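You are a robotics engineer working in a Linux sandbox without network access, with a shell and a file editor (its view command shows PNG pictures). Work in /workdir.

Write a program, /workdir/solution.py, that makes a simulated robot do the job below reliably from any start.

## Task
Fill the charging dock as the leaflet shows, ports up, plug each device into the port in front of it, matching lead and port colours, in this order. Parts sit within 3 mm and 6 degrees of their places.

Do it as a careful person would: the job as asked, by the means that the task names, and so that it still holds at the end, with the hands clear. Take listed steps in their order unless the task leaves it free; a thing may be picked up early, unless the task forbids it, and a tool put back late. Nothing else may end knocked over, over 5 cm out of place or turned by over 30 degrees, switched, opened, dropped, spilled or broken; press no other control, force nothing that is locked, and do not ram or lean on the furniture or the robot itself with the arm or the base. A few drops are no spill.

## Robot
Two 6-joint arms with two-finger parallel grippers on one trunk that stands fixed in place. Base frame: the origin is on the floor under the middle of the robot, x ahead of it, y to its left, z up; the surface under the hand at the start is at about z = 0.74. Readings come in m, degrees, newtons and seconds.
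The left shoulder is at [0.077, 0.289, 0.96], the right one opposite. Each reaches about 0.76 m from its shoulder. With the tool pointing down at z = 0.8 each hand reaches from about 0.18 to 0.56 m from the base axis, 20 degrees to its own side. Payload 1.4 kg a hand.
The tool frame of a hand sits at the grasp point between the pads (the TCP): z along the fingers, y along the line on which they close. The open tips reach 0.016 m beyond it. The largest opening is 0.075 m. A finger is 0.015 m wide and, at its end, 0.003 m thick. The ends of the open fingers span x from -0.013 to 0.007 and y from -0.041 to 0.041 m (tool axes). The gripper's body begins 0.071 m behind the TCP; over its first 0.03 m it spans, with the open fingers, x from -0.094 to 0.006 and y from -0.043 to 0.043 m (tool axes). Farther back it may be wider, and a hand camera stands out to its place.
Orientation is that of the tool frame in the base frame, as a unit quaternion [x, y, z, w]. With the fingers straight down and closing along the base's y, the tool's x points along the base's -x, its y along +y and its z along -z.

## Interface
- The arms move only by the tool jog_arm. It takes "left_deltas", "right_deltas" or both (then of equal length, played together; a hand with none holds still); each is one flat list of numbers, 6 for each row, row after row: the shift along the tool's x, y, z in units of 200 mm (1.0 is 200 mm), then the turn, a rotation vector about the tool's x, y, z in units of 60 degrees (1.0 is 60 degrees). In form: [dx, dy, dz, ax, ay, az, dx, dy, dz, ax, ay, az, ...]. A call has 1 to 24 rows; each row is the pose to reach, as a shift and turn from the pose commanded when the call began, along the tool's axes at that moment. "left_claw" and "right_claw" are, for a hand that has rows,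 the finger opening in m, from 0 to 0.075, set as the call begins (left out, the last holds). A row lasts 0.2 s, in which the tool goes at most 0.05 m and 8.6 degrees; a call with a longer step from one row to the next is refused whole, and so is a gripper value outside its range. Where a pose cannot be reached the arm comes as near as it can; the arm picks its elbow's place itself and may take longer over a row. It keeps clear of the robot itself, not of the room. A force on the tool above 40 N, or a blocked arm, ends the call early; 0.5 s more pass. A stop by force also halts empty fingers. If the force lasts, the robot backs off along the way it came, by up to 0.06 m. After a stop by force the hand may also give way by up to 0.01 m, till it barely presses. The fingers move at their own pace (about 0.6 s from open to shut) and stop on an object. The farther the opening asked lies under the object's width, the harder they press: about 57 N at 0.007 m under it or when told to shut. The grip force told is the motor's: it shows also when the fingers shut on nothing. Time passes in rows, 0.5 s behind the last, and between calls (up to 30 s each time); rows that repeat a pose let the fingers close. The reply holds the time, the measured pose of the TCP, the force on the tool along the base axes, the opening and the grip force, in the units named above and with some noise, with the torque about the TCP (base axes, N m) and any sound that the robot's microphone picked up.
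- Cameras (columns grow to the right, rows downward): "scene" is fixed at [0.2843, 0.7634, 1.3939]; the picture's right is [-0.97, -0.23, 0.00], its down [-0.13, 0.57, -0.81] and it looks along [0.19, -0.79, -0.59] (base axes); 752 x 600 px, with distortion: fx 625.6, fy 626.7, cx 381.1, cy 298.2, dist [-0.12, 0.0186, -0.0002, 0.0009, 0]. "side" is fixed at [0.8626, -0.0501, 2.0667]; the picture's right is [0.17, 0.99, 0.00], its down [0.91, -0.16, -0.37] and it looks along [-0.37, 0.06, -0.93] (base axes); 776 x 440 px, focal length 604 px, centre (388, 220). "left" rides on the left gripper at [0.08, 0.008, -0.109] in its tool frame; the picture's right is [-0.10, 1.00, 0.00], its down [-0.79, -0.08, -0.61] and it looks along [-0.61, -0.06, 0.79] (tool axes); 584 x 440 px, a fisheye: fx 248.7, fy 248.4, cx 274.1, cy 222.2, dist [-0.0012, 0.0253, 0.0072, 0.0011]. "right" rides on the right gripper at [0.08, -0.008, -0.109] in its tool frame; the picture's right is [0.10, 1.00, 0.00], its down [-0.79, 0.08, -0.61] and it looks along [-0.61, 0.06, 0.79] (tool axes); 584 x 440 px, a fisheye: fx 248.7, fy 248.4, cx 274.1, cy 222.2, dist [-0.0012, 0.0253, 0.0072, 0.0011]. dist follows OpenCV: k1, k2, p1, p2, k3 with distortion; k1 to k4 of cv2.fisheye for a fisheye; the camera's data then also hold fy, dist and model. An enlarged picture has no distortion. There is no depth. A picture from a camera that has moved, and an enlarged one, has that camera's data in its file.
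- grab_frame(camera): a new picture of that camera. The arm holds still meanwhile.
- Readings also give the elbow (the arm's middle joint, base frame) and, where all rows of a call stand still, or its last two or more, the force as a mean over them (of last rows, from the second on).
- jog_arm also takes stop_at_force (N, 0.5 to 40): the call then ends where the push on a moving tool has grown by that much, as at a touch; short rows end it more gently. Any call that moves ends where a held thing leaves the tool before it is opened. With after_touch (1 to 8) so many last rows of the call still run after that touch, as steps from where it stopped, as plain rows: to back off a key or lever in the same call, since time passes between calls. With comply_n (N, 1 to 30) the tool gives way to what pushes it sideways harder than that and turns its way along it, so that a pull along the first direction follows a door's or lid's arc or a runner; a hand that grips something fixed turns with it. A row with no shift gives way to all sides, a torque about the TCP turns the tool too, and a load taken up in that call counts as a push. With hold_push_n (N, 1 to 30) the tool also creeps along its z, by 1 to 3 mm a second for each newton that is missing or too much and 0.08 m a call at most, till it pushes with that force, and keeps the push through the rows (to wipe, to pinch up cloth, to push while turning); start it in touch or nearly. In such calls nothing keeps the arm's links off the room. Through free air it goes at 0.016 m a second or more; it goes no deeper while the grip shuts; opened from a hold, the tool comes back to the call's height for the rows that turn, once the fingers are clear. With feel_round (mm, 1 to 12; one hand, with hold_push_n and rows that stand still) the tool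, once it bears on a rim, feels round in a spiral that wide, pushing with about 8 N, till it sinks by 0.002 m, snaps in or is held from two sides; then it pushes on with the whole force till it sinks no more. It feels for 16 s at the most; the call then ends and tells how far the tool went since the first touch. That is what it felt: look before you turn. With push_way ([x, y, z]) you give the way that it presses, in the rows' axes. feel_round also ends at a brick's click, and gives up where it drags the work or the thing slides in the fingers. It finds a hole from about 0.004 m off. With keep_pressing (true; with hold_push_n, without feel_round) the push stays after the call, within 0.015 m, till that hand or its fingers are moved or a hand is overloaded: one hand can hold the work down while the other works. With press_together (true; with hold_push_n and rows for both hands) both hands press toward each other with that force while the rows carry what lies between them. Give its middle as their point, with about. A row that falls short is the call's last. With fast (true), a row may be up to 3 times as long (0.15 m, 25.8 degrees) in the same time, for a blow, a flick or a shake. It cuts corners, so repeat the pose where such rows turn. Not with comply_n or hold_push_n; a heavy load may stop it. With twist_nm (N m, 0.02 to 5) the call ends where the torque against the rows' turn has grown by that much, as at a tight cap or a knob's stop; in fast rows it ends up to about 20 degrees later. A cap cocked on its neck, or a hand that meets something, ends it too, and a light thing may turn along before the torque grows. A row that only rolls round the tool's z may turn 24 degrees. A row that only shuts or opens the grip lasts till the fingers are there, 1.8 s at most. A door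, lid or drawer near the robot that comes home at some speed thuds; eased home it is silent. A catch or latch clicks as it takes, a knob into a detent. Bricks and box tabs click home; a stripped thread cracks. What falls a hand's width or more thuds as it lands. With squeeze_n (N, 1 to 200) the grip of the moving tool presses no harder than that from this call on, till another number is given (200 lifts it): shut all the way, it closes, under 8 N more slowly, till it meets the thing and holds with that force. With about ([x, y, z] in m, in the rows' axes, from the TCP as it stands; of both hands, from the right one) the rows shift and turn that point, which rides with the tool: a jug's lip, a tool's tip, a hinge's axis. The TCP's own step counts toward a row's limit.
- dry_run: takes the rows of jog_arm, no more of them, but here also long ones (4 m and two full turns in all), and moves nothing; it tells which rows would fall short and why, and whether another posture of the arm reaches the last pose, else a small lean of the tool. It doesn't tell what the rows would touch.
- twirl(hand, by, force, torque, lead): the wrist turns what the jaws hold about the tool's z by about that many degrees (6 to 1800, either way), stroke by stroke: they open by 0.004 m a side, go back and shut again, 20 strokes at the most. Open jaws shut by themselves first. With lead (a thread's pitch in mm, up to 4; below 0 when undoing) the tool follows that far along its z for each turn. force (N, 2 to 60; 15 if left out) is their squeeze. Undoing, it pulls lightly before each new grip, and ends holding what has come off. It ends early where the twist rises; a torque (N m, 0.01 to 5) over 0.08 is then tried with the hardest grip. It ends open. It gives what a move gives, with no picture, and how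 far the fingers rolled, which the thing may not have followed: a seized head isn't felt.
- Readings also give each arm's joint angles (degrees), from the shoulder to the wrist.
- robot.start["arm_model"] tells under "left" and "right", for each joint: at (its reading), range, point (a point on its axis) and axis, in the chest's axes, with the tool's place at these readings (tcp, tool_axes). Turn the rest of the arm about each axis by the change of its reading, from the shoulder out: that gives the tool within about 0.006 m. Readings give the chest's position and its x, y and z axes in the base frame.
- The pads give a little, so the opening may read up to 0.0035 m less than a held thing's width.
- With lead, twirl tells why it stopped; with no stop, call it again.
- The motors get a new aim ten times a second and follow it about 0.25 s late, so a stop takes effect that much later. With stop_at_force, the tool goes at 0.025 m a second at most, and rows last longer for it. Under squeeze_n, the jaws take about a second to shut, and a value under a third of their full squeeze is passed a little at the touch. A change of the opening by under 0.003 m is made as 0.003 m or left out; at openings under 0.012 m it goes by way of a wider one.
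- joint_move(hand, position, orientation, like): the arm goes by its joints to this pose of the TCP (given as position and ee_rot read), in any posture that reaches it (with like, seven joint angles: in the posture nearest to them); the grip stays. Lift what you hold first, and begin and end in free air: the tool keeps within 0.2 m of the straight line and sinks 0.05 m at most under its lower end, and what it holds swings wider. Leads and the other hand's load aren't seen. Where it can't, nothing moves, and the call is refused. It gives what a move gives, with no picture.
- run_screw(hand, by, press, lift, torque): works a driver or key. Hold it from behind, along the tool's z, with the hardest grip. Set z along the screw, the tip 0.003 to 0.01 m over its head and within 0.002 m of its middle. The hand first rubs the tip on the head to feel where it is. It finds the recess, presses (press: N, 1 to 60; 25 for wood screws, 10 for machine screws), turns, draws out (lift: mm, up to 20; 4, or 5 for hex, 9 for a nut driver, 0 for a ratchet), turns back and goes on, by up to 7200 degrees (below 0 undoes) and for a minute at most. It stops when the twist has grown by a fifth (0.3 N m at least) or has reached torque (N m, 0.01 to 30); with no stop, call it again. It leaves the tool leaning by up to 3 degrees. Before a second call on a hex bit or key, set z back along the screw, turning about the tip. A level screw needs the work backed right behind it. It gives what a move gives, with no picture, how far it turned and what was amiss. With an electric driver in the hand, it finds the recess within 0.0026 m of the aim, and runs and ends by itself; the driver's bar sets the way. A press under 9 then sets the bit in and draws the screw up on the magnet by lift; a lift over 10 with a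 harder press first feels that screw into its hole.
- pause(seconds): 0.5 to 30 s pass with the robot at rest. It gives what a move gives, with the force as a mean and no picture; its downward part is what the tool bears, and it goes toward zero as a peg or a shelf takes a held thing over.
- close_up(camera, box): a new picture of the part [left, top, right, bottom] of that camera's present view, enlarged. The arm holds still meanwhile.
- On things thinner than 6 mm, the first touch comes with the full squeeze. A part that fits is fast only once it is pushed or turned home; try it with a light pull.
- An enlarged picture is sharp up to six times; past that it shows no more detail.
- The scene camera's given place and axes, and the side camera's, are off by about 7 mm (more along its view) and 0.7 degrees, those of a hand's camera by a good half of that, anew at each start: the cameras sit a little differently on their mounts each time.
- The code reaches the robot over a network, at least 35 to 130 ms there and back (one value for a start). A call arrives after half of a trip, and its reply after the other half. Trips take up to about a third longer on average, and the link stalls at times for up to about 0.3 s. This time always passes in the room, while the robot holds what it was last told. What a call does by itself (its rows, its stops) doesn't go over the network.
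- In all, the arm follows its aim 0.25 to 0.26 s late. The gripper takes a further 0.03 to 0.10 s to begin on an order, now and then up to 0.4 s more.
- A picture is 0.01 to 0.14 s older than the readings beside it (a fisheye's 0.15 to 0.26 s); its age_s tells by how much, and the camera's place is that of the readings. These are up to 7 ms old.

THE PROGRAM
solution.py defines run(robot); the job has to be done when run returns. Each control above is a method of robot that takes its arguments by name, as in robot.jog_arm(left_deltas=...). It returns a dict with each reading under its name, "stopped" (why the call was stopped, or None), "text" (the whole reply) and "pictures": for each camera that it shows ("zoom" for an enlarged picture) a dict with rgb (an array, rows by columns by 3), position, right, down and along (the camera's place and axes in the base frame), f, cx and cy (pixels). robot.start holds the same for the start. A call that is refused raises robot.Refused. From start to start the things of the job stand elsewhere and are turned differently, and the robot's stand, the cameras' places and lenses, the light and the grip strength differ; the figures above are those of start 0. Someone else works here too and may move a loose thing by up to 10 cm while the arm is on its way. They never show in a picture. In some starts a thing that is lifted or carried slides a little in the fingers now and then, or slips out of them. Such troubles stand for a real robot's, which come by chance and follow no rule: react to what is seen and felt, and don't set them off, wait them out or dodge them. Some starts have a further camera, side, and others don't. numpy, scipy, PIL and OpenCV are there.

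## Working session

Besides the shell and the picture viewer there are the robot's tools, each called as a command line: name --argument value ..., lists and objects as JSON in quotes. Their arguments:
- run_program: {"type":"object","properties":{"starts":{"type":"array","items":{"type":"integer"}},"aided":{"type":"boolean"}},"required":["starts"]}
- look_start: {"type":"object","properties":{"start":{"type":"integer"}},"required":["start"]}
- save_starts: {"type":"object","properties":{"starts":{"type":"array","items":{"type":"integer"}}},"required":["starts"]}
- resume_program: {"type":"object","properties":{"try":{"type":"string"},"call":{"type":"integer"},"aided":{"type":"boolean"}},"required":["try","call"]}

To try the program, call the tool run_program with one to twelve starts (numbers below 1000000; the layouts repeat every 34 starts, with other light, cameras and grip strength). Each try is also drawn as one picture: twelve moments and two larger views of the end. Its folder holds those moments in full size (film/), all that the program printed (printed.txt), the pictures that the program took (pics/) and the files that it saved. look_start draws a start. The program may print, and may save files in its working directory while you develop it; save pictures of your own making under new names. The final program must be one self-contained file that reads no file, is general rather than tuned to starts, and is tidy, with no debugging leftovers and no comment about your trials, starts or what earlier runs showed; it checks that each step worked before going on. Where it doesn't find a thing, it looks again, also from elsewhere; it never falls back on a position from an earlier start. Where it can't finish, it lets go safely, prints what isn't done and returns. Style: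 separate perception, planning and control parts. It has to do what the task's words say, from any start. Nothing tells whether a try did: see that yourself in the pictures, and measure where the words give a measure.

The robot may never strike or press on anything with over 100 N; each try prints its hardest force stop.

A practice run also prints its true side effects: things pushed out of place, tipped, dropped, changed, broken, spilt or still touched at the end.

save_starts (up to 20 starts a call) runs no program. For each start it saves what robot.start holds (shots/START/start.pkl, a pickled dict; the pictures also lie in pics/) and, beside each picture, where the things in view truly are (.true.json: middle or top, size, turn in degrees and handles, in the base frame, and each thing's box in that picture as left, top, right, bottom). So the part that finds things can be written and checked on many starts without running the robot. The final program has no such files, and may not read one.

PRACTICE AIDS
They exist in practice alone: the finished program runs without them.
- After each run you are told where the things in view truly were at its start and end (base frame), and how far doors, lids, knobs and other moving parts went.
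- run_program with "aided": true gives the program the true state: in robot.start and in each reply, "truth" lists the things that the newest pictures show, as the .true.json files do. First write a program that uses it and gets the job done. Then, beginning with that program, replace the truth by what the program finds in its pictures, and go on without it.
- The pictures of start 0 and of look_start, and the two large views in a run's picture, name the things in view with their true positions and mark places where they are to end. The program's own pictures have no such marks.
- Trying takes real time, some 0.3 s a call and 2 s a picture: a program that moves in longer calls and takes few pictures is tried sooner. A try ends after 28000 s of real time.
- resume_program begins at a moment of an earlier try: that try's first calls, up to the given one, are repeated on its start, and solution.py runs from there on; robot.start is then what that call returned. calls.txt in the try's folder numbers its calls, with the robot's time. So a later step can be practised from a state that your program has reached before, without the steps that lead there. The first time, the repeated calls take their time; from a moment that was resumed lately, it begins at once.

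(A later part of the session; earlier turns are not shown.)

View /workdir/pics/a.png

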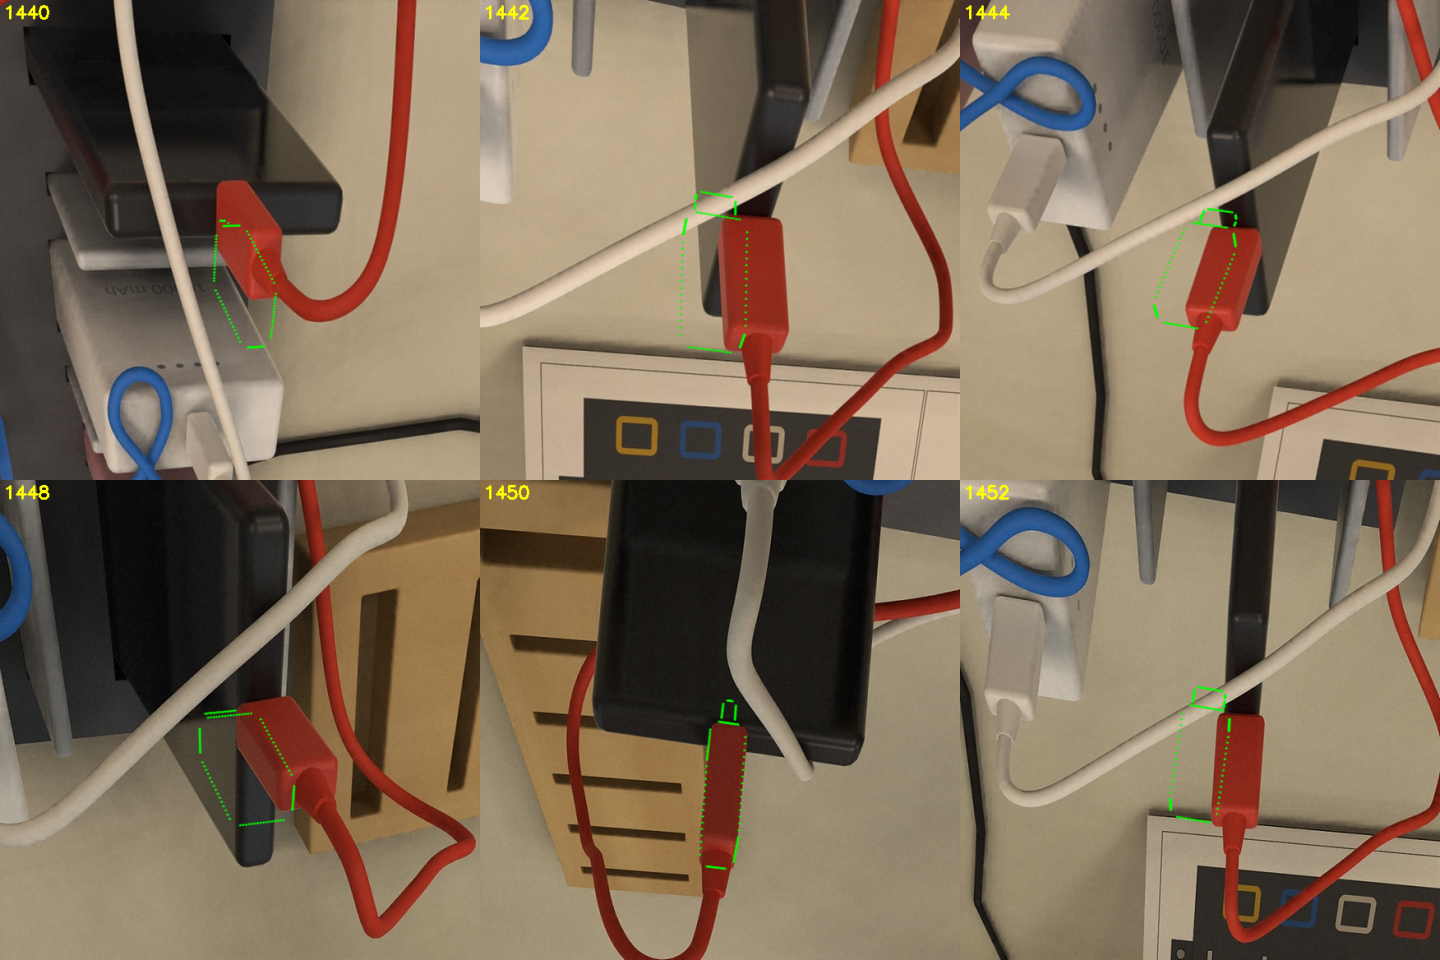

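```bash
cd /workdir && wc -l src/*.py && cat o.sh && cat src/90_job.py
```

```text
   178 src/00_head.py
   139 src/10_parts.py
   293 src/20_view.py
    55 src/30_dock.py
    15 src/32_fingers.py
   136 src/34_search.py
    93 src/36_fit.py
    81 src/38_leads.py
   296 src/40_scene.py
    93 src/50_kin.py
    93 src/52_calib.py
   177 src/54_plan.py
   226 src/56_grip.py
   132 src/58_places.py
   169 src/70_arm.py
   475 src/72_eyes.py
   427 src/80_hands.py
   263 src/90_job.py
  3341 total
#!/bin/bash
# o.sh RUN from to [exclude]
awk -F'[][]' -v a=$2 -v b=$3 '$2>=a && $2<=b' runs/$1/out.txt | grep -vE "anchor|socket |home |lean |touch |brush |cord |side |align |${4:-XXXX}" | cut -c1-140


# ======================================================================
# The job
# ======================================================================

class Job:
    PATIENCE, MOST_SECONDS = 10, 24000

    def __init__(self, robot):
        self.arms = [Arm(robot, name, chain) for name, chain in chains_of(robot.start).items()]
        self.arms[0].partner, self.arms[1].partner = self.arms[::-1]
        self.scene = Scene()
        self.eyes = Eyes(robot, self.arms, self.scene)
        self.hands = Hands(self.scene, self.eyes)
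        self.began = time.monotonic()

    @property
    def is_late(self):
        return time.monotonic() - self.began > self.MOST_SECONDS

    @property
    def planners(self):
        return [arm.planner for arm in self.arms]

    def prepare(self):
        if self.scene.dock is None:
            for arm in self.arms:
                self.eyes.park(arm)
            self.eyes.find_dock()
            for camera in self.eyes.fixed:
                camera.register(self.scene.dock)
        for arm in self.arms:
            if len(arm.calibration.sightings) < 6:
                self.eyes.calibrate(arm)
        self.scene.place_stand(np.mean([arm.calibration.displacement() for arm in self.arms], 0))
        if not self.scene.surveyed and self.hands.hold is None:
            self.eyes.survey()

    def cheapest(self, parts, goals, choose, good_enough, without=(), extra=[]):
        """The best choice for any of some parts, by way of more and more stopovers till one is good enough."""
        for relays in (0, 2, 3) if parts[0].shape.is_plug else (0, 1, 3):
            plans = (itinerary(self.scene, part, goals, relays, self.planners, self.scene.solids(part, *without) + extra) for part in parts)
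            best = min(((*choose(plan), plan.part) for plan in plans), key=lambda choice: choice[0])
            if best[0] < (50 if relays else good_enough):
                break
        return best

    def make_room(self, parts, goal, waiting):
        """Moves a device that keeps the arms from some parts or from their goal: aside, or else into its pocket."""
        scene, points = self.scene, [goal.frame[:3, 3]] + [part.middle for part in parts]
        loose = [device for device in scene.devices if device.place not in scene.pockets and device not in parts + waiting]
        loose.sort(key=lambda device: np.linalg.norm(device.middle - points, axis=1).min())
        pockets = {device: pocket for device, pocket in zip(scene.devices, scene.pockets) if device.depth or not scene.empty(scene.slots)}
        groups = [group for count in range(len(loose)) for group in itertools.combinations(loose, count + 1)]
        for group in sorted(groups, key=lambda group: any(device.depth for device in group)):
            moved = [device.shape.solid(pockets[device].frame) for device in group if device in pockets]
            for extra in (moved, [])[:1 + bool(moved)]:
                if np.isfinite(self.cheapest(parts, [goal], Itinerary.best_grip, 50, group, extra)[0]):
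                    device = group[0]
                    print("ROOM", device.shape.name, len(group))
                    for_good = device.depth or (extra and device in pockets)
                    return self.deliver([device], [pockets[device]] if for_good else aside_places(scene, device, points), parts + waiting)
        raise Setback(f"no way for the {parts[0].shape.name}")

    def set_off(self, goals):
        """Puts the held part into a goal, or into the best place on the way there."""
        hold = self.hands.hold
        choose = lambda plan: plan.best_place(self.arms.index(hold.arm), hold.grip, hold.arm.tool)
        cost, place, frame, _ = self.cheapest([hold.part], goals, choose, 9 if hold.part.shape.is_plug else 6)
        print("PUT", round(cost, 1), place in goals, frame[:3, 3] * 1000)
        if np.isinf(cost):
            raise Setback(f"no place for the {hold.part.shape.name}")
        if place.taking:
            print("PASS", hold.arm.name, frame[:3, 2], place.taking.tool[:3, 3] * 1000, place.taking.tool[:3, 2])
            self.hands.hand_over(frame, place.taking)
        else:
            self.hands.put(place, frame)

    def give_up_hold(self):
        """Puts the held part back in the rack or else on the table; a plug that is caught in its socket is left there."""
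        scene, hold, part = self.scene, self.hands.hold, self.hands.hold.part
        if hold.caught_in:
            return self.hands.reseat(hold.caught_in)
        if hold.setbacks < 3 and scene.room_in_rack(part.shape):
            return self.set_off(scene.room_in_rack(part.shape))
        if part.shape.is_plug:
            scene.lead_of(part).haunt, places = scene.lead_of(part).lay_by, lay_bys(scene, part, hold.grip)
        else:
            places = table_places(part, [hold.frame[:3, :3]], spots_near(scene, part, hold.frame[:2, 3], 20), np.arange(0, 180, 30.0))
        plan = Itinerary(part, places, [], 0, self.planners, scene.solids(part))
        cost, _, frame = plan.best_place(self.arms.index(hold.arm), hold.grip, hold.arm.tool)
        print("ASIDE", part.shape.name, round(cost, 1), frame[:3, 3] * 1000, frame[:3, 2])
        if np.isfinite(cost):
            self.hands.lay_aside(frame)
        elif not part.shape.is_plug:
            self.hands.let_down()

    def advance(self, parts, goals):
        """Takes one of some parts a step on its way to one of some places. Tells whether there is a way."""
        if self.hands.hold is not None and self.hands.hold.part not in parts:
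            self.give_up_hold()
            raise Setback("another part was in hand")
        if self.hands.hold is None:
            cost, hand, grip, play, part = self.cheapest(parts, goals, Itinerary.best_grip, 11)
            if np.isinf(cost):
                return False
            print("PICK", part.shape.name, round(cost, 1), self.arms[hand].name, Rotation.from_matrix((part.grip_frame @ grip.tool)[:3, :3] @ DOWN).as_euler("ZYX", True), play)
            if not self.hands.seize(self.arms[hand], part, grip, play):
                return True
            if part.shape.is_plug and part.place in goals:
                self.hands.reseat(part.place)
                return True
            self.hands.lift()
        self.set_off(goals)
        return True

    def deliver(self, parts, goals, waiting=[]):
        """Brings one of some parts into one of some places."""
        for _ in range(10):
            if any(part.sits_in(goals) for part in parts):
                return
            if not self.advance(parts, goals):
                self.make_room(parts, goals[0], waiting)
        raise Setback(f"the {parts[0].shape.name} does not get to its place")

    def fetch_early(self):
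        """Brings closer any device that the dividers would cut off."""
        scene = self.scene
        fence = [DIVIDER.solid(slot.frame) for slot in scene.slots]
        for device, pocket in zip(scene.devices, scene.pockets):
            if not device.depth and np.isinf(self.cheapest([device], [pocket], Itinerary.best_grip, 50, scene.devices, fence)[0]):
                print("EARLY", device.shape.name)
                self.deliver([device], aside_places(scene, device, [scene.dock[:3, 3], scene.rack.middle]))

    def fill_dock(self):
        scene = self.scene
        if not scene.within(scene.slots):
            self.fetch_early()
        for index in reversed(range(len(scene.slots))):
            self.deliver([part for part in scene.dividers if part.place not in scene.slots[index + 1:]], [scene.slots[index]])
        for pocket, device in zip(scene.pockets[::-1], scene.devices[::-1]):
            self.deliver([device], [pocket])

    def rearrange(self, lead):
        """Lays a lead down before the dock, or at least draws it closer. Tells whether there was a way to."""
        points, yaws = self.eyes.find_cord(lead)
        for arm in self.arms[::-1] if len(points) else ():
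            for tug in tugs(self.scene, lead, arm.planner, points, yaws):
                print("TUG", len(points), tug[0][:3, 3] * 1000, Rotation.from_matrix(tug[0][:3, :3] @ DOWN).as_euler("ZYX", True), tug[2].hanging)
                self.hands.tug(arm, lead, *tug)
                return True
            for stroke in rakes(self.scene, lead, arm.planner, points, yaws):
                print("RAKE", len(points), stroke[0][:3, 3] * 1000, Rotation.from_matrix(stroke[0][:3, :3] @ DOWN).as_euler("ZYX", True))
                self.hands.rake(arm, lead, stroke)
                return True
        print("NOTUG", len(points))
        return lead.wide.snapped and self.draw_out(lead)

    def draw_out(self, lead):
        """Frees a narrow plug that can't be found or got at, by lifting the whole lead by its wide one. Tells whether there is a way."""
        cost, hand, grip, play, _ = self.cheapest([lead.wide], [lead.port], Itinerary.best_grip, 50)
        print("DRAW", round(cost, 1))
        if np.isfinite(cost) and self.hands.seize(self.arms[hand], lead.wide, grip, play):
            self.hands.unplug()
            for tool in hoisting(lead, self.planners[hand], self.arms[hand].tool):
                self.arms[hand].travel(tool, self.scene.obstacles(), pace=0.4)
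        return np.isfinite(cost)

    def straighten(self, plug):
        """Stands a device upright that the cord on its plug has tipped in its pocket."""
        for _ in range(3):
            lean, way = self.eyes.lean_of(plug), cage(self.scene, plug, self.planners)
            print("LEAN", lean * 1000, way is not None)
            if np.linalg.norm(lean) < 4.8 * MM or way is None:
                return
            self.hands.nudge(self.arms[way[0]], plug, way[1], -unit(lean))

    def locate(self, lead):
        """Finds a lead's lost plugs. One that stands in its port may be home already."""
        self.eyes.find_plugs(lead)
        for plug, goal in lead.open_ends:
            plug.snapped = plug.place is goal and self.eyes.is_home(plug)

    def connect(self, lead):
        """Puts a lead's wide plug into the dock and its narrow one into the device."""
        device = lead.socket.host
        if lead.attempts % 3 == 2 and not lead.narrow.depth and self.hands.hold is None and not self.eyes.is_home(device):
            self.eyes.insist(device)
        lead.attempts += bool(lead.open_ends)
        for _ in range(18):
            if self.hands.hold is None:
                self.eyes.inspect()
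                if lead.open_ends and lead.open_ends[0][0].frame is None:
                    self.locate(lead)
            if not lead.open_ends:
                return
            if self.is_late:
                break
            plug, goal = lead.open_ends[0]
            if self.hands.hold is None and plug.is_loose_plug:
                if (plug.frame is None or not lead.is_laid_out) and self.rearrange(lead):
                    continue
                if plug.frame is None:
                    raise Setback(f"the {plug.shape.name} is nowhere to be seen")
            if not self.advance([plug], [goal]) and not (plug.is_loose_plug and self.rearrange(lead)):
                raise Setback(f"no way for the {plug.shape.name}")
        raise Setback(f"the {lead.colour} lead does not get to its place")

    def recover(self, setback):
        """Takes stock after a setback. A held part gets one more try in the same grip; a plug only if the arm was at fault."""
        scene, hands = self.scene, self.hands
        for arm in self.arms:
            arm.planner.mishaps.append(arm.tool)
        hands.take_stock()
        if hands.hold is not None and (hands.hold.setbacks > 1 or (hands.hold.part.shape.is_plug and not isinstance(setback, Stop))):
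            self.give_up_hold()
        for lead in scene.leads:
            lead.stir()
        scene.surveyed = hands.hold is not None or all(part.shape.is_plug for part in scene.loose_ends())

    def work(self):
        self.prepare()
        self.fill_dock()
        held = self.hands.hold and self.hands.hold.part
        for lead in sorted(self.scene.leads, key=lambda lead: -1 if held in lead.loose_plugs else lead.attempts // 6):
            self.connect(lead)
        if not self.scene.loose_ends():
            self.straighten(self.scene.leads[0].narrow)
        for arm in self.arms:
            self.eyes.park(arm)
        self.eyes.inspect()

    def do(self):
        """Works till the job is done, or till setback follows setback without any headway."""
        fewest, patience = np.inf, self.PATIENCE
        while patience and self.scene.loose_ends() and not self.is_late:
            try:
                self.work()
            except Setback as setback:  # KEEP
                print("SETBACK", setback)
                with contextlib.suppress(Setback):
                    self.recover(setback)
            left = len(self.scene.loose_ends())
            fewest, patience = min(left, fewest), self.PATIENCE if left < fewest else patience - 1
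        self.finish()
        SNAP(self)

    def finish(self):
        """Lets go of anything held, takes the hands away and tells what is not done."""
        for let_go in (self.give_up_hold, self.hands.let_down):
            if self.hands.hold is not None:
                with contextlib.suppress(Setback):
                    let_go()
        for arm in self.arms:
            with contextlib.suppress(Setback):
                self.eyes.park(arm)
        left = [part.shape.name for part in self.scene.loose_ends()]
        print("Not in place: " + ", ".join(left) if left else "The dock is filled and every device is plugged in.")


def run(robot):
    Job(robot).do()
```

```bash
cd /workdir && cat src/72_eyes.py
```

```text
# ======================================================================
# Control: looking
# ======================================================================

KINDRED = {"grey": "white", "wood": "yellow"}
DOCK_PATTERN = lattice((-0.06, 0.05), (-0.11, 0.11), [0])


class FixedCamera:
    """A camera of the room."""

    def __init__(self, robot, name, arms):
        self.robot, self.name, self.arms = robot, name, arms
        self.lens = View(robot.start["pictures"][name])
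        self.error = np.eye(4)

    def posed(self, picture):
        view = View(picture, self.lens.table)
        view.frame = self.error @ view.told
        view.blockers = self.ready().blockers
        return view

    def ready(self):
        """The camera as it is now, for telling what it would see."""
        self.lens.frame = self.error @ self.lens.told
        self.lens.blockers = [solid for arm in self.arms for solid in arm.solids()]
        return self.lens

    def glance(self):
        return self.posed(self.robot.grab_frame(camera=self.name)["pictures"][self.name])

    def look(self, points, margin=6):
        box = self.ready().box_around(points, margin)
        return self.posed(self.robot.close_up(camera=self.name, box=box)["pictures"]["zoom"])

    def register(self, dock):
        """Corrects the camera's pose by the dock."""
        view = self.look(apply(dock, DOCK_PATTERN), 25)
        model = DOCK_EDGES.placed(inverse(view.frame) @ dock)
        seen = search_dock(view)[1]
        start = view.frame if seen is None else seen @ inverse(dock) @ view.frame
        fit = fit_pose([view], lambda *_: model, view.frame, spreads([8, 8, 12], 1.0), (7 * MM, *FINE_REACHES), start)
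        print("register", self.name, fit.support, gap(view.frame, fit.frame) * U)
        if fit.support > 0.35:
            self.error = view.frame @ inverse(fit.frame) @ self.error


class Eyes:
    """Brings cameras to bear on things, and keeps them calibrated."""

    def __init__(self, robot, arms, scene):
        self.arms, self.scene = arms, scene
        self.fixed = [FixedCamera(robot, name, arms) for name in ("scene", "side") if name in robot.start["pictures"]]

    def park(self, arm):
        rest = pose((0.24, arm.chain.side * 0.52, 0.99), hand_rotation(arm.chain.side * 30, 10))
        if apart(arm.tool, rest)[0] > 0.04:
            if not self.scene.surveyed:
                arm.rise(self.scene.obstacles())
            arm.travel(rest, self.scene.obstacles())

    def call(self, arm):
        """Clears the table for one arm."""
        self.park(arm.partner)

    def dock_in(self, view):
        """The dock's fit in a view, without any guess."""
        score, frame = search_dock(view)
        if score < 0.9:
            return Fit(frame, np.zeros((6, 6)), 0.0, 0)
        return fit_pose([view], lambda *_: DOCK_EDGES, frame, spreads([15, 15, 1], [0.3, 0.3, 4]), (6 * MM, *FINE_REACHES[:3]))

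    def find_dock(self):
        def views():
            yield from (camera.glance() for camera in self.fixed)
            for arm, y in itertools.product(self.arms[::-1], (-0.1, 0.1, -0.3)):
                yield from (arm.glance() for _ in self.tour(arm, np.array([0.48, y, TABLE_Z]), (0.3, 0.42), 50, 1))

        for view in views():
            fit = self.dock_in(view)
            if fit.support > 0.5:
                self.scene.set_dock(flat_pose(*fit.frame[:2, 3], TABLE_Z + DOCK_SIZE[2], yaw_of(fit.frame)))
                return
        raise Setback("the dock is nowhere to be seen")

    def tour(self, arm, target, distances, elevation, count, subject=()):
        """Brings a hand's camera to look at a point, time after time, from sides that differ as much as they can."""
        obstacles = self.scene.obstacles()
        tools = arm.planner.viewpoints(target, distances, obstacles, arm.opening, elevation)
        eyes = (tools @ arm.calibration.mount)[:, :3, 3]
        clear = in_sight(target, eyes, [solid for solid in self.scene.solids(*subject) if solid.distance(target) > 0], -MM)
        if not clear.any():
            return
        self.call(arm)
        tools, sights = tools[clear], unit(eyes[clear] - target)
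        angles = arm.chain.solve(tools)[0] * Planner.EFFORT
        effort = lambda: np.linalg.norm(angles - arm.chain.solve(arm.tool)[0] * Planner.EFFORT, axis=-1)
        traits = np.c_[sights, angles / 120]
        chosen = [np.argmin(effort() / 400 - sights[:, 2])]
        while len(chosen) < min(count, len(tools)):
            chosen.append(np.linalg.norm(traits[:, None] - traits[chosen], axis=-1).min(1).argmax())
        while chosen:
            tool = tools[chosen.pop(0)]
            if arm.planner.slack(tool) > 2:
                arm.travel(tool, obstacles)
                yield
            chosen.sort(key=effort().__getitem__)

    def seat_camera(self, arm):
        """Measures how the camera sits on the hand, by the fingers."""
        for opening in (0.02, WIDE_OPEN):
            arm.set_fingers(opening)
            view = arm.look(apply(arm.tool, lattice([0.007], np.array([-1, 1]) * (opening / 2 + 0.012), (0.02, -0.035))))
            view.frame, view.blockers = np.eye(4), []
            fit = fit_pose([view], lambda *_: finger_edges(arm.opening), inverse(arm.calibration.mount),
                           spreads(5, 0.6), (8 * MM, 6 * MM, *FINE_REACHES))
            if fit.support > 0.6:
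                carry = adjoint(inverse(fit.frame))
                arm.calibration.add_seat(inverse(fit.frame), carry.T @ fit.information @ carry)

    def sight_dock(self, arm):
        """Learns where the hand truly is from one picture of the dock."""
        dock = self.scene.dock
        view = arm.look(apply(dock, DOCK_PATTERN), 15)
        starts = (search_dock(view, rise * MM)[1] for rise in (0, 10, -10, 20, -20))
        for start in itertools.chain([dock], starts):
            fit = fit_pose([view], lambda *_: DOCK_EDGES, dock, spreads(30, 8), (6 * MM, *FINE_REACHES), start)
            if fit.support > 0.62:
                print("sight", round(fit.support, 2), gap(dock, fit.frame) * U)
                arm.calibration.add_sighting(arm.reading, dock @ inverse(fit.frame) @ view.frame, dock, fit.information)
                return
        print("sight failed")

    def calibrate(self, arm):
        self.seat_camera(arm)
        target = self.scene.dock[:3, 3] + 0.02 * Z + 0.04 * arm.chain.side * Y
        for count in (8, 4, 4):
            for _ in self.tour(arm, target, (0.22, 0.34), 30, count):
                self.sight_dock(arm)
            if len(arm.calibration.sightings) >= 6:
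                return
        raise Setback(f"the {arm.name} hand's camera does not make out the dock")

    def overview(self, arms):
        """Wide pictures from above of the table before some arms."""
        views = []
        for arm in sorted(arms, key=lambda arm: abs(arm.tool[1, 3])):
            arm.rise(self.scene.obstacles())
            for x, y in ((0.36, 0.0), (0.52, 0.1), (0.52, 0.35), (0.33, 0.35)):
                target = np.array([x, y * arm.chain.side, TABLE_Z + 0.04])
                views += [arm.glance() for _ in self.tour(arm, target, (0.28, 0.42), 48, 1, self.scene.parts)]
        self.park(arm)
        views += [camera.glance() for camera in self.fixed]
        return views

    def evidence(self, views, part):
        others = [other for other in self.scene.parts if other is not part and other.frame is not None]
        tint = part.shape.body.tint
        alike = [other.solid for other in others if KINDRED.get(other.shape.body.tint, other.shape.body.tint) == KINDRED.get(tint, tint)]
        alike += [Solid.box(lead.port.frame @ pose(lead.port.depth * Z), RING_SIZE) for lead in self.scene.leads if lead.colour == tint]
        veils = ("grey", "black") if part is self.scene.rack else ()
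        return [Evidence(view, tint, self.scene.solids(part), alike + self.scene.stand, veils) for view in views]

    def find_rack(self, views):
        """Finds the rack, and by what stands in it which way round it is."""
        scene = self.scene
        found = search(RACK, self.evidence(views, scene.rack), (*TABLE_AREA[0], TABLE_Z + 6 * MM),
                       (*TABLE_AREA[1], TABLE_Z + RACK.size[2]), STANDING)
        if not found or found[0][0] < 0.15:
            raise Setback("the rack is nowhere to be seen")
        contents = {part: part.place.seat for part in scene.within(scene.rack_slots)}
        frames = found[0][1] @ HALF_TURNS
        scores = sum((agreement(part.shape, frames @ seat, self.evidence(views, part), 4 * MM)
                      for part, seat in contents.items() if part.shape is not DIVIDER), np.zeros(2))
        members = [(RACK, np.eye(4))] + [(part.shape, seat) for part, seat in contents.items()]

        def model(view, frame):
            solids = [shape.solid(frame @ seat) for shape, seat in members]
            return Edges.join([shape_edges(shape, view, frame @ seat, solids[:k] + solids[k + 1:] + scene.solids()).placed(seat)
                               for k, (shape, seat) in enumerate(members)])

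        fit = fit_pose(views, model, frames[scores.argmax()], spreads([8, 8, 0.1], [0.01, 0.01, 3]), (9 * MM, 6 * MM, 4 * MM, 3 * MM))
        print("rack", round(found[0][0], 2), round(fit.support, 2), fit.frame[:3, 3] * 1000, yaw_of(fit.frame))
        scene.set_rack(fit.frame)

    def likely_poses(self, views, part):
        """Searches the table for a part, first as it would stand, then in any pose. Gives merits and poses."""
        evidence, shape, found = self.evidence(views, part), part.shape, []
        corners = (*TABLE_AREA[0], TABLE_Z + 3 * MM), (*TABLE_AREA[1] - 0.1 * (shape is DIVIDER), TABLE_Z + shape.size[2])
        for stances in (STANDING, LYING)[shape is DIVIDER:]:
            for score, frame, _ in search(shape, evidence, *corners, stances, tumbling=stances is LYING):
                fit = fit_part(views, shape, frame, pose(apply(frame, shape.body.centre)), spreads([6, 6, 0.5], [0.3, 0.3, 8]),
                               self.scene.solids(part), WIDE_REACHES[1:4])
                found.append((score + fit.support * min(fit.count / 300, 1), fit.frame))
            found.sort(key=lambda entry: -entry[0])
            if found and found[0][0] > 0.9:
                break
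        print("find", shape.name, [(round(f[0], 2), f[1][:3, 3] * 1000) for f in found[:3]])
        return found

    def find(self, views, part):
        for merit, frame in self.likely_poses(views, part)[:4]:
            part.frame = frame
            if (merit > 0.9 and part.standing) or self.confirm(part, 3):
                return
        part.frame = None
        raise Setback(f"the {part.shape.name} is nowhere to be seen")

    def survey(self):
        """Finds the rack and all dividers and devices that are not in the dock."""
        scene = self.scene
        views = self.overview(self.arms)
        loose = [part for part in scene.devices[::-1] + scene.dividers if not part.depth]
        for part in [scene.rack, *loose, *scene.within(scene.rack_slots)]:
            part.frame = None
        self.find_rack(views)
        for part in loose:
            self.find(views, part)
        for view in views[::-1]:
            scene.note_bare(view)
        scene.surveyed = True

    def close_views(self, target, half_width, count):
        """Close pictures, from above and from several sides, of what lies around a point."""
        around, views = target + CUBE * (2 * half_width, 2 * half_width, 0.02), []
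        arms = sorted(self.arms, key=lambda arm: arm.chain.side * (0.1 - target[1]))
        for (farthest, elevation), arm in itertools.product(((0.23, 52), (0.33, 36)), arms):
            if len(views) < 2:
                tour = self.tour(arm, target, half_width + np.array([0.13, farthest]), elevation, count - len(views), self.scene.plugs)
                views += [arm.look(around) for _ in tour]
        return views

    def plug_options(self, lead, spot):
        """Takes a close look at a spot. Gives merit, pose and plug for each way in which a lost plug may lie there."""
        views, solids = self.close_views(spot, 0.055, 2), self.scene.solids()
        for plug in lead.lost_plugs if views else ():
            for merit, frame in plug_poses(plug.shape, views, self.evidence(views, plug), spot, solids):
                spine = apply(frame, np.c_[[0.1, 0.5, 1.0]] * plug.shape.size[2] * Z)
                room = np.min([spine[:, 2] - TABLE_Z + 2 * MM] + [solid.distance(spine) for solid in solids])
                if lead.place_at(plug, frame) or room > -MM:
                    for view in views: NOTES.append(("option", view.call, plug.shape.name, frame, merit))
                    yield merit, frame, plug

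    def sweeps(self, lead):
        """Sets of pictures, each with the corners of the room that it is good for: at a lead's haunts, then everywhere."""
        for middle, half_width in lead.haunts:
            low, high = middle[:2] + np.c_[[-1.2, 1.2]] * half_width
            yield self.close_views(middle, half_width, 3), (*low, TABLE_Z + 4 * MM), (*high, middle[2] + 0.08)
        for arms in (self.arms[1:], self.arms):
            yield self.overview(arms), (*TABLE_AREA[0], TABLE_Z + 4 * MM), (*TABLE_AREA[1], TABLE_Z + 0.07)

    def find_plugs(self, lead):
        """Searches for a lead's loose plugs, farther and farther afield and less and less choosy."""
        lead.stir()
        options, least_merit = [], 1.12 if lead.colour == "white" else 1.3
        for views, low, high in self.sweeps(lead):
            looked_at = []
            for view in views[::-1]:
                self.scene.note_bare(view)
            for spot in blobs(lead.narrow.shape, self.evidence(views, lead.lost_plugs[0]), low, high, 5):
                if lead.can_reach(spot) and all(np.linalg.norm(spot - other) > 0.03 for other in looked_at):
                    looked_at.append(spot)
                    print("  spot", lead.colour, spot * 1000)
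                    options += self.plug_options(lead, spot)
                    if lead.adopt(options, least_merit):
                        return
            least_merit = max(least_merit - 0.11, 0.98)
            if lead.adopt(options, least_merit):
                return

    def find_cord(self, lead):
        """Points at which a lead's cord lies free on the table behind its loose plugs, and its direction there."""
        behind = [plug.middle + 0.09 * unit(plug.frame[:3, 2] * (1, 1, 0)) for plug in lead.loose_plugs if plug.frame is not None]
        middle = np.r_[np.mean(behind, 0)[:2], TABLE_Z] if behind else None
        views = behind and self.close_views(middle, 0.11, 3)
        if not views:
            return [], []
        points, yaws = cord_points(views, lead.colour, middle - 0.13, middle + 0.13, self.scene.solids())
        behind_plugs = lead.distance_to_tips(points) > 0.055
        return points[behind_plugs], yaws[behind_plugs]

    def anchored(self, view, place, others, shift_mm):
        """Sets a view right by a device's socket, or else by the edges around a place. Tells how well that went, from 0 to 1."""
        by_edges = lambda: float(anchor(view, self.scene.landmarks(place, view), others, shift_mm))
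        return (anchor_at_socket(view, place.mouth, others, 3.0) or by_edges() / 2) if place.is_socket else by_edges()

    def post_watcher(self, hold, place):
        """Brings the free hand's camera to where it sees a held plug and its port from the side, each time from another."""
        arm, target, scene = hold.arm.partner, place.mouth[:3, 3], self.scene
        holder = [solid.placed(pose(target - hold.frame[:3, 3] + 4 * MM * Z)) for solid in hold.arm.solids()]
        tools = np.concatenate([arm.planner.viewpoints(target, distances, scene.obstacles() + holder + hold.arm.solids(), arm.opening, 24)
                                for distances in ((0.23, 0.3), (0.28, 0.36))])
        eyes = (tools @ arm.calibration.mount)[:, :3, 3]
        points = target + lattice((-0.005, 0.005), [0], (0.002, 0.008))
        clear = np.all([in_sight(point, eyes, scene.solids() + holder) for point in points], 0)
        if clear.any():
            tools, eyes, sights = tools[clear], eyes[clear], unit(eyes[clear] - target)
            costs = np.abs(np.abs(sights @ hold.arm.tool[:3, 1]) - 0.85) + 0.5 * np.abs(sights[:, 2] - 0.52) + 0.5 / arm.planner.slack(tools)
            costs -= 0.4 * np.mean([in_sight(point, eyes, scene.solids() + scene.stalks()) for point in [*points, *(points + 0.012 * Z)]], 0)
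            costs -= 8 * arm.planner.clearance(tools, [solid.placed(pose(y * Y)) for solid in holder for y in (-0.03, 0.03)], arm.opening)
            costs += sum(0.3 * np.exp(-np.sum((sights - tried) ** 2, 1) / 0.2 ** 2) for tried in hold.watched_from)
            hold.watched_from += (sights[costs.argmin()],)
            print("  WATCH", len(clear), clear.sum(), sights[costs.argmin()], costs.min().round(2))
            with contextlib.suppress(Setback):
                arm.travel(tools[costs.argmin()], scene.obstacles())

    def side_views(self, cameras, shape, frame, place):
        """Pictures from those of some cameras that see a part's lower end and what it is to go into, each with how well."""
        scene, skin = self.scene, shape.skin()
        points = apply(frame, skin)
        for camera in cameras:
            if camera.ready().sees(points[skin[:, 2] < (0.3 if shape.is_plug else 0.5) * shape.size[2]], scene.solids()).mean() > 0.5:
                view = camera.look(points, 20)
                clarity = self.anchored(view, place, [*scene.solids(place.host), shape.solid(frame)], 2.0)
                if clarity:
                    yield view, clarity

    def measure(self, arm, part, shift_mm=6.0):
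        """Takes a close look at a part that isn't held, and updates its pose. Tells whether it was seen."""
        scene, shape, place = self.scene, part.shape, part.place
        others = scene.solids(part)
        view = arm.look(apply(part.frame, shape.skin()), 22 if part.depth else 12)
        pivot, prior = pose(part.middle), spreads([shift_mm, shift_mm, 2.5], [0.6, 0.6, shift_mm])
        slack = prior * 1.5 if place or part.standing else spreads(1.5 * shift_mm, 8)
        if part.is_loose_plug:
            pivot, prior, slack = plug_pivot(shape, part.frame), spreads([4, 4, 0.6], [8, 2, 6]), spreads([5, 5, 0.6], [20, 2, 10])
        elif part.depth and self.anchored(view, place, scene.solids(place.host), min(shift_mm, 4.0)):
            arm.trust(view)
            pivot, prior = place.frame @ pose(place.depth / 2 * Z), spreads([0.6, 0.6, 2.0 if shape.is_plug else 0.4], [2.5, 1.0, 1.0])
            slack = spreads([1, 1, 3], [4, 5, 2])
        fit = best_fit([view], shape, part.frame, pivot, prior, slack, others, 0.62 if part.depth and not shape.is_plug else 0.86)
        share = colour_share([view], shape, fit.frame, others)
        print("  measure", shape.name, round(fit.support, 2), fit.count, round(share, 2), gap(part.frame, fit.frame) * U)
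        NOTES.append(("fit", view.call, shape.name, fit.frame))
        if fit.support < (0.72 if share < 0.4 else 0.55) or fit.count < 25:
            return False
        part.frame = port_up(view, shape, fit.frame, others) if shape.has_port else fit.frame
        return True

    def visits(self, part):
        """Gives an arm each time that its camera has been brought to another good view of a part."""
        target = apply(part.frame, (0, 0, 0.8 * part.shape.size[2]))
        for arm in sorted(self.arms, key=lambda arm: np.linalg.norm(arm.tool[:3, 3] - target)):
            yield from (arm for _ in self.tour(arm, target, (0.17, 0.32), 35, 3, [part]))

    def confirm(self, part, looks=1):
        """Measures a part from wherever it can be seen well. Tells whether it is there."""
        sightings = (arm for arm in self.visits(part) if self.measure(arm, part))
        return len(list(itertools.islice(sightings, looks))) > 0

    def insist(self, part):
        """It is a setback if a part is not to be seen from anywhere at the place where it should be."""
        if not self.confirm(part):
            part.forget()
            raise Setback(f"the {part.shape.name} is not where it was")

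    def sees_home(self, arm, part):
        """Whether a close look shows a part just where it was put in."""
        shape, place, others = part.shape, part.place, self.scene.solids(part)
        view = arm.look(apply(place.frame, shape.skin()), 30)
        anchor(view, self.scene.landmarks(place, view), self.scene.solids(place.host), 4.0)
        fit = fit_part([view], shape, place.frame, place.mouth, spreads([0.8, 0.8, 1.5], 1.5), others)
        least_support, leeway = (0.62, 2.2 * MM) if shape.is_plug else (0.3, 7 * MM)
        print("  seated", shape.name, round(fit.support, 2), round(colour_share([view], shape, fit.frame, others), 2), gap(place.frame, fit.frame) * U)
        NOTES.append(("fit", view.call, shape.name, fit.frame))
        return fit.support > least_support and apart(place.frame, fit.frame)[0] < leeway and colour_share([view], shape, fit.frame, others) > 0.5

    def is_home(self, part):
        return any(self.sees_home(arm, part) for arm in self.visits(part))

    def lean_of(self, plug):
        """How far a device's plug is seen to be off its place, across the pocket, as the device leans."""
        scene, device = self.scene, plug.place.host
        around = np.vstack([apply(device.frame, device.shape.skin()), plug.tail])
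        views = [camera.look(around, 25) for camera in self.fixed]
        views += [arm.look(around, 40) for arm in itertools.islice(self.visits(device), 2)]
        views = [view for view in views if self.anchored(view, device.place, scene.solids(), 3.0)] or views
        hinge, leans = device.frame @ pose(device.depth / 2 * Z), np.arange(-5, 5.1, 0.25)
        frames = hinge @ pose(rotation=turn(X, leans)) @ inverse(hinge) @ plug.frame
        scores = agreement(plug.shape, frames, self.evidence(views, plug), 2 * MM) - 0.01 * np.abs(leans)
        for e in self.evidence(views, plug): s_ = agreement(plug.shape, frames, [e], 2 * MM); print("  lean", e.view.call, leans[s_.argmax()], s_[::4])
        return (inverse(plug.frame) @ frames[scores.argmax()])[1, 3] * plug.frame[:3, 1]

    def inspect(self):
        """Looks at every seated plug if one was heard to pop out, and forgets where that one was."""
        if any("pop" in arm.heard for arm in self.arms):
            for arm in self.arms:
                arm.heard.discard("pop")
            for plug in self.scene.plugs:
                if plug.snapped and not self.is_home(plug):
                    print("GONE", plug.shape.name)
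                    plug.forget()

    def examine(self, hold):
        """Finds how a plug has settled in the fingers: it may have rolled or be pinched across its corners."""
        arm, shape = hold.arm, hold.part.shape
        view, options = arm.look(apply(hold.frame, shape.skin()), 40), []
        for grip in hold.grip.rolls(shape, arm.opening):
            guess = arm.tool @ inverse(grip.tool)
            pivot = pose(apply(guess, shape.body.centre), view.frame[:3, :3])
            fit = best_fit([view], shape, guess, pivot, spreads(0.5, 0.8), spreads([0.5, 4, 0.5], 3), [], 0.6, tries=3)
            options.append((fit.support, fit.frame if fit.support > 0.55 else guess, grip.width))
        _, frame, width = max(options, key=lambda option: option[0])
        print("  examine", round(arm.opening * 1000, 1), np.array([option[0] for option in options]), gap(hold.frame, frame) * U)
        NOTES.append(("fit", view.call, shape.name, frame))
        hold.grip = replace(hold.grip, width=width)
        hold.seen_at(frame)

    def spot(self, hold, guess):
        """Where the free hand's camera sees a plug that the other hand holds out; the guess if it doesn't make it out."""
        shape, middle = hold.part.shape, pose(hold.part.shape.body.centre)
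        view = hold.arm.partner.look(apply(guess, shape.skin()), 22)
        pivot = pose(apply(guess, shape.body.centre), view.frame[:3, :3])
        rig = [solid.placed(hold.grip.tool) for solid in gripper_solids(hold.grip.width)]
        view.blockers = hold.arm.partner.solids()[-len(rig):]
        fit = best_fit([view], replace(shape, cover=rig), guess, pivot, spreads([3, 3, 0.6], [1.2, 1.2, 2]),
                       spreads([4, 4, 0.6], [2, 2, 5]), [], 0.7)
        print("  offered", round(fit.support, 2), fit.count, gap(pivot, fit.frame @ inverse(guess) @ pivot) * U)
        NOTES.append(("fit", view.call, shape.name, fit.frame))
        shift, angle = apart(hold.frame @ middle, fit.frame @ middle)
        plausible = shift < 9 * MM and angle < 12
        return fit.frame if fit.count >= 15 and fit.support > (0.4 if plausible else 0.75) else guess

    def gauge(self, hold, place):
        """Measures how a part sits in the hand and, near a deep place, where the hand is. Tells whether the place was seen."""
        scene, arm, shape = self.scene, hold.arm, hold.part.shape
        others = scene.solids()
        views = [arm.look(apply(hold.frame, shape.skin()), 40 if place.is_socket else 22)]
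        hold.clarity = anchored = place.depth and self.anchored(views[0], place, [*scene.solids(place.host), shape.solid(hold.frame)], 3.0)
        if anchored:
            arm.trust(views[0])
        if place.depth and not shape.is_plug:
            views += [view for view, _ in self.side_views(self.fixed, shape, hold.frame, place)]
        prior = spreads([1.5, 0.4, 1.5], [0.8, 2, 0.8]) if len(views) > 1 else spreads([0.5, 0.4, 0.5], [0.8, 0.6, 0.8])
        fit = best_fit(views, shape, hold.frame, arm.tool @ pose(PAD), prior, spreads([4, 0.5, 4], [1, 9, 1]), others,
                       0.8 if len(views) > 1 else -1 if hold.sure else 0.6)
        share = colour_share(views[:1], shape, fit.frame, others)
        print("  gauge", shape.name, len(views), round(fit.support, 2), fit.count, round(share, 2), gap(hold.frame, fit.frame) * U)
        for view in views: NOTES.append(("fit", view.call, shape.name, fit.frame))
        seen = fit.support > (0.6 if share < 0.35 and not shape.is_plug else 0.45)
        if seen:
            hold.seen_at(fit.frame)
        seen_from_side = shape.is_plug and self.gauge_from_side(hold, place, views[0])
        hold.sure = hold.sure or (seen and seen_from_side)
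        if anchored and shape in WIDE_PLUGS:
            hiding = [*others, shape.solid(hold.frame)]
            print("  cord", cord_across_ring(views[0], place.mouth, hiding), cord_above_port(views[0], place.mouth, shape.body.tint, hiding))
            if max(cord_across_ring(views[0], place.mouth, hiding), cord_above_port(views[0], place.mouth, shape.body.tint, hiding)) > 0.06:
                hold.clarity = 0.0
        if anchored or hold.clarity > 0.8:
            hold.caught_in = None
        if fit.count >= 15 and not (seen or seen_from_side or hold.sure):
            raise Setback(f"the {shape.name} is not in the hand as it should be")
        return anchored

    def gauge_from_side(self, hold, place, own):
        """Measures what the hand's own view tells badly: how far off the port is, and the plug's lean. Tells whether it could."""
        arm, shape, tip = hold.arm, hold.part.shape, hold.frame[:3, 3]
        sight = unit(tip - own.eye)
        across = unit(np.cross(arm.tool[:3, 1], sight))
        pivot = pose(tip, np.c_[across, np.cross(sight, across), sight])
        for view, clarity in self.side_views([arm.partner, *self.fixed], shape, hold.frame, place):
            fit = best_fit([view], shape, hold.frame, pivot, spreads([0.6, 0.3, 2.5], [0.3, 2.5, 0.3]),
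                           spreads([0.6, 0.3, 4], [0.3, 7, 0.3]), self.scene.solids() + self.scene.stalks(), 0.7)
            print("  side", round(fit.support, 2), fit.count, gap(hold.frame, fit.frame) * U)
            NOTES.append(("fit", view.call, shape.name, fit.frame))
            hold.clarity = max(hold.clarity, clarity)
            if fit.support > 0.5:
                farther = (apply(fit.frame @ hold.grip.tool, PAD) - apply(arm.tool, PAD)) @ sight
                own.frame = shifted(own.frame, (farther - np.clip(farther / 2, -MM, MM)) * sight)
                arm.trust(own)
                hold.seen_at(fit.frame)
                return True
        return False
```

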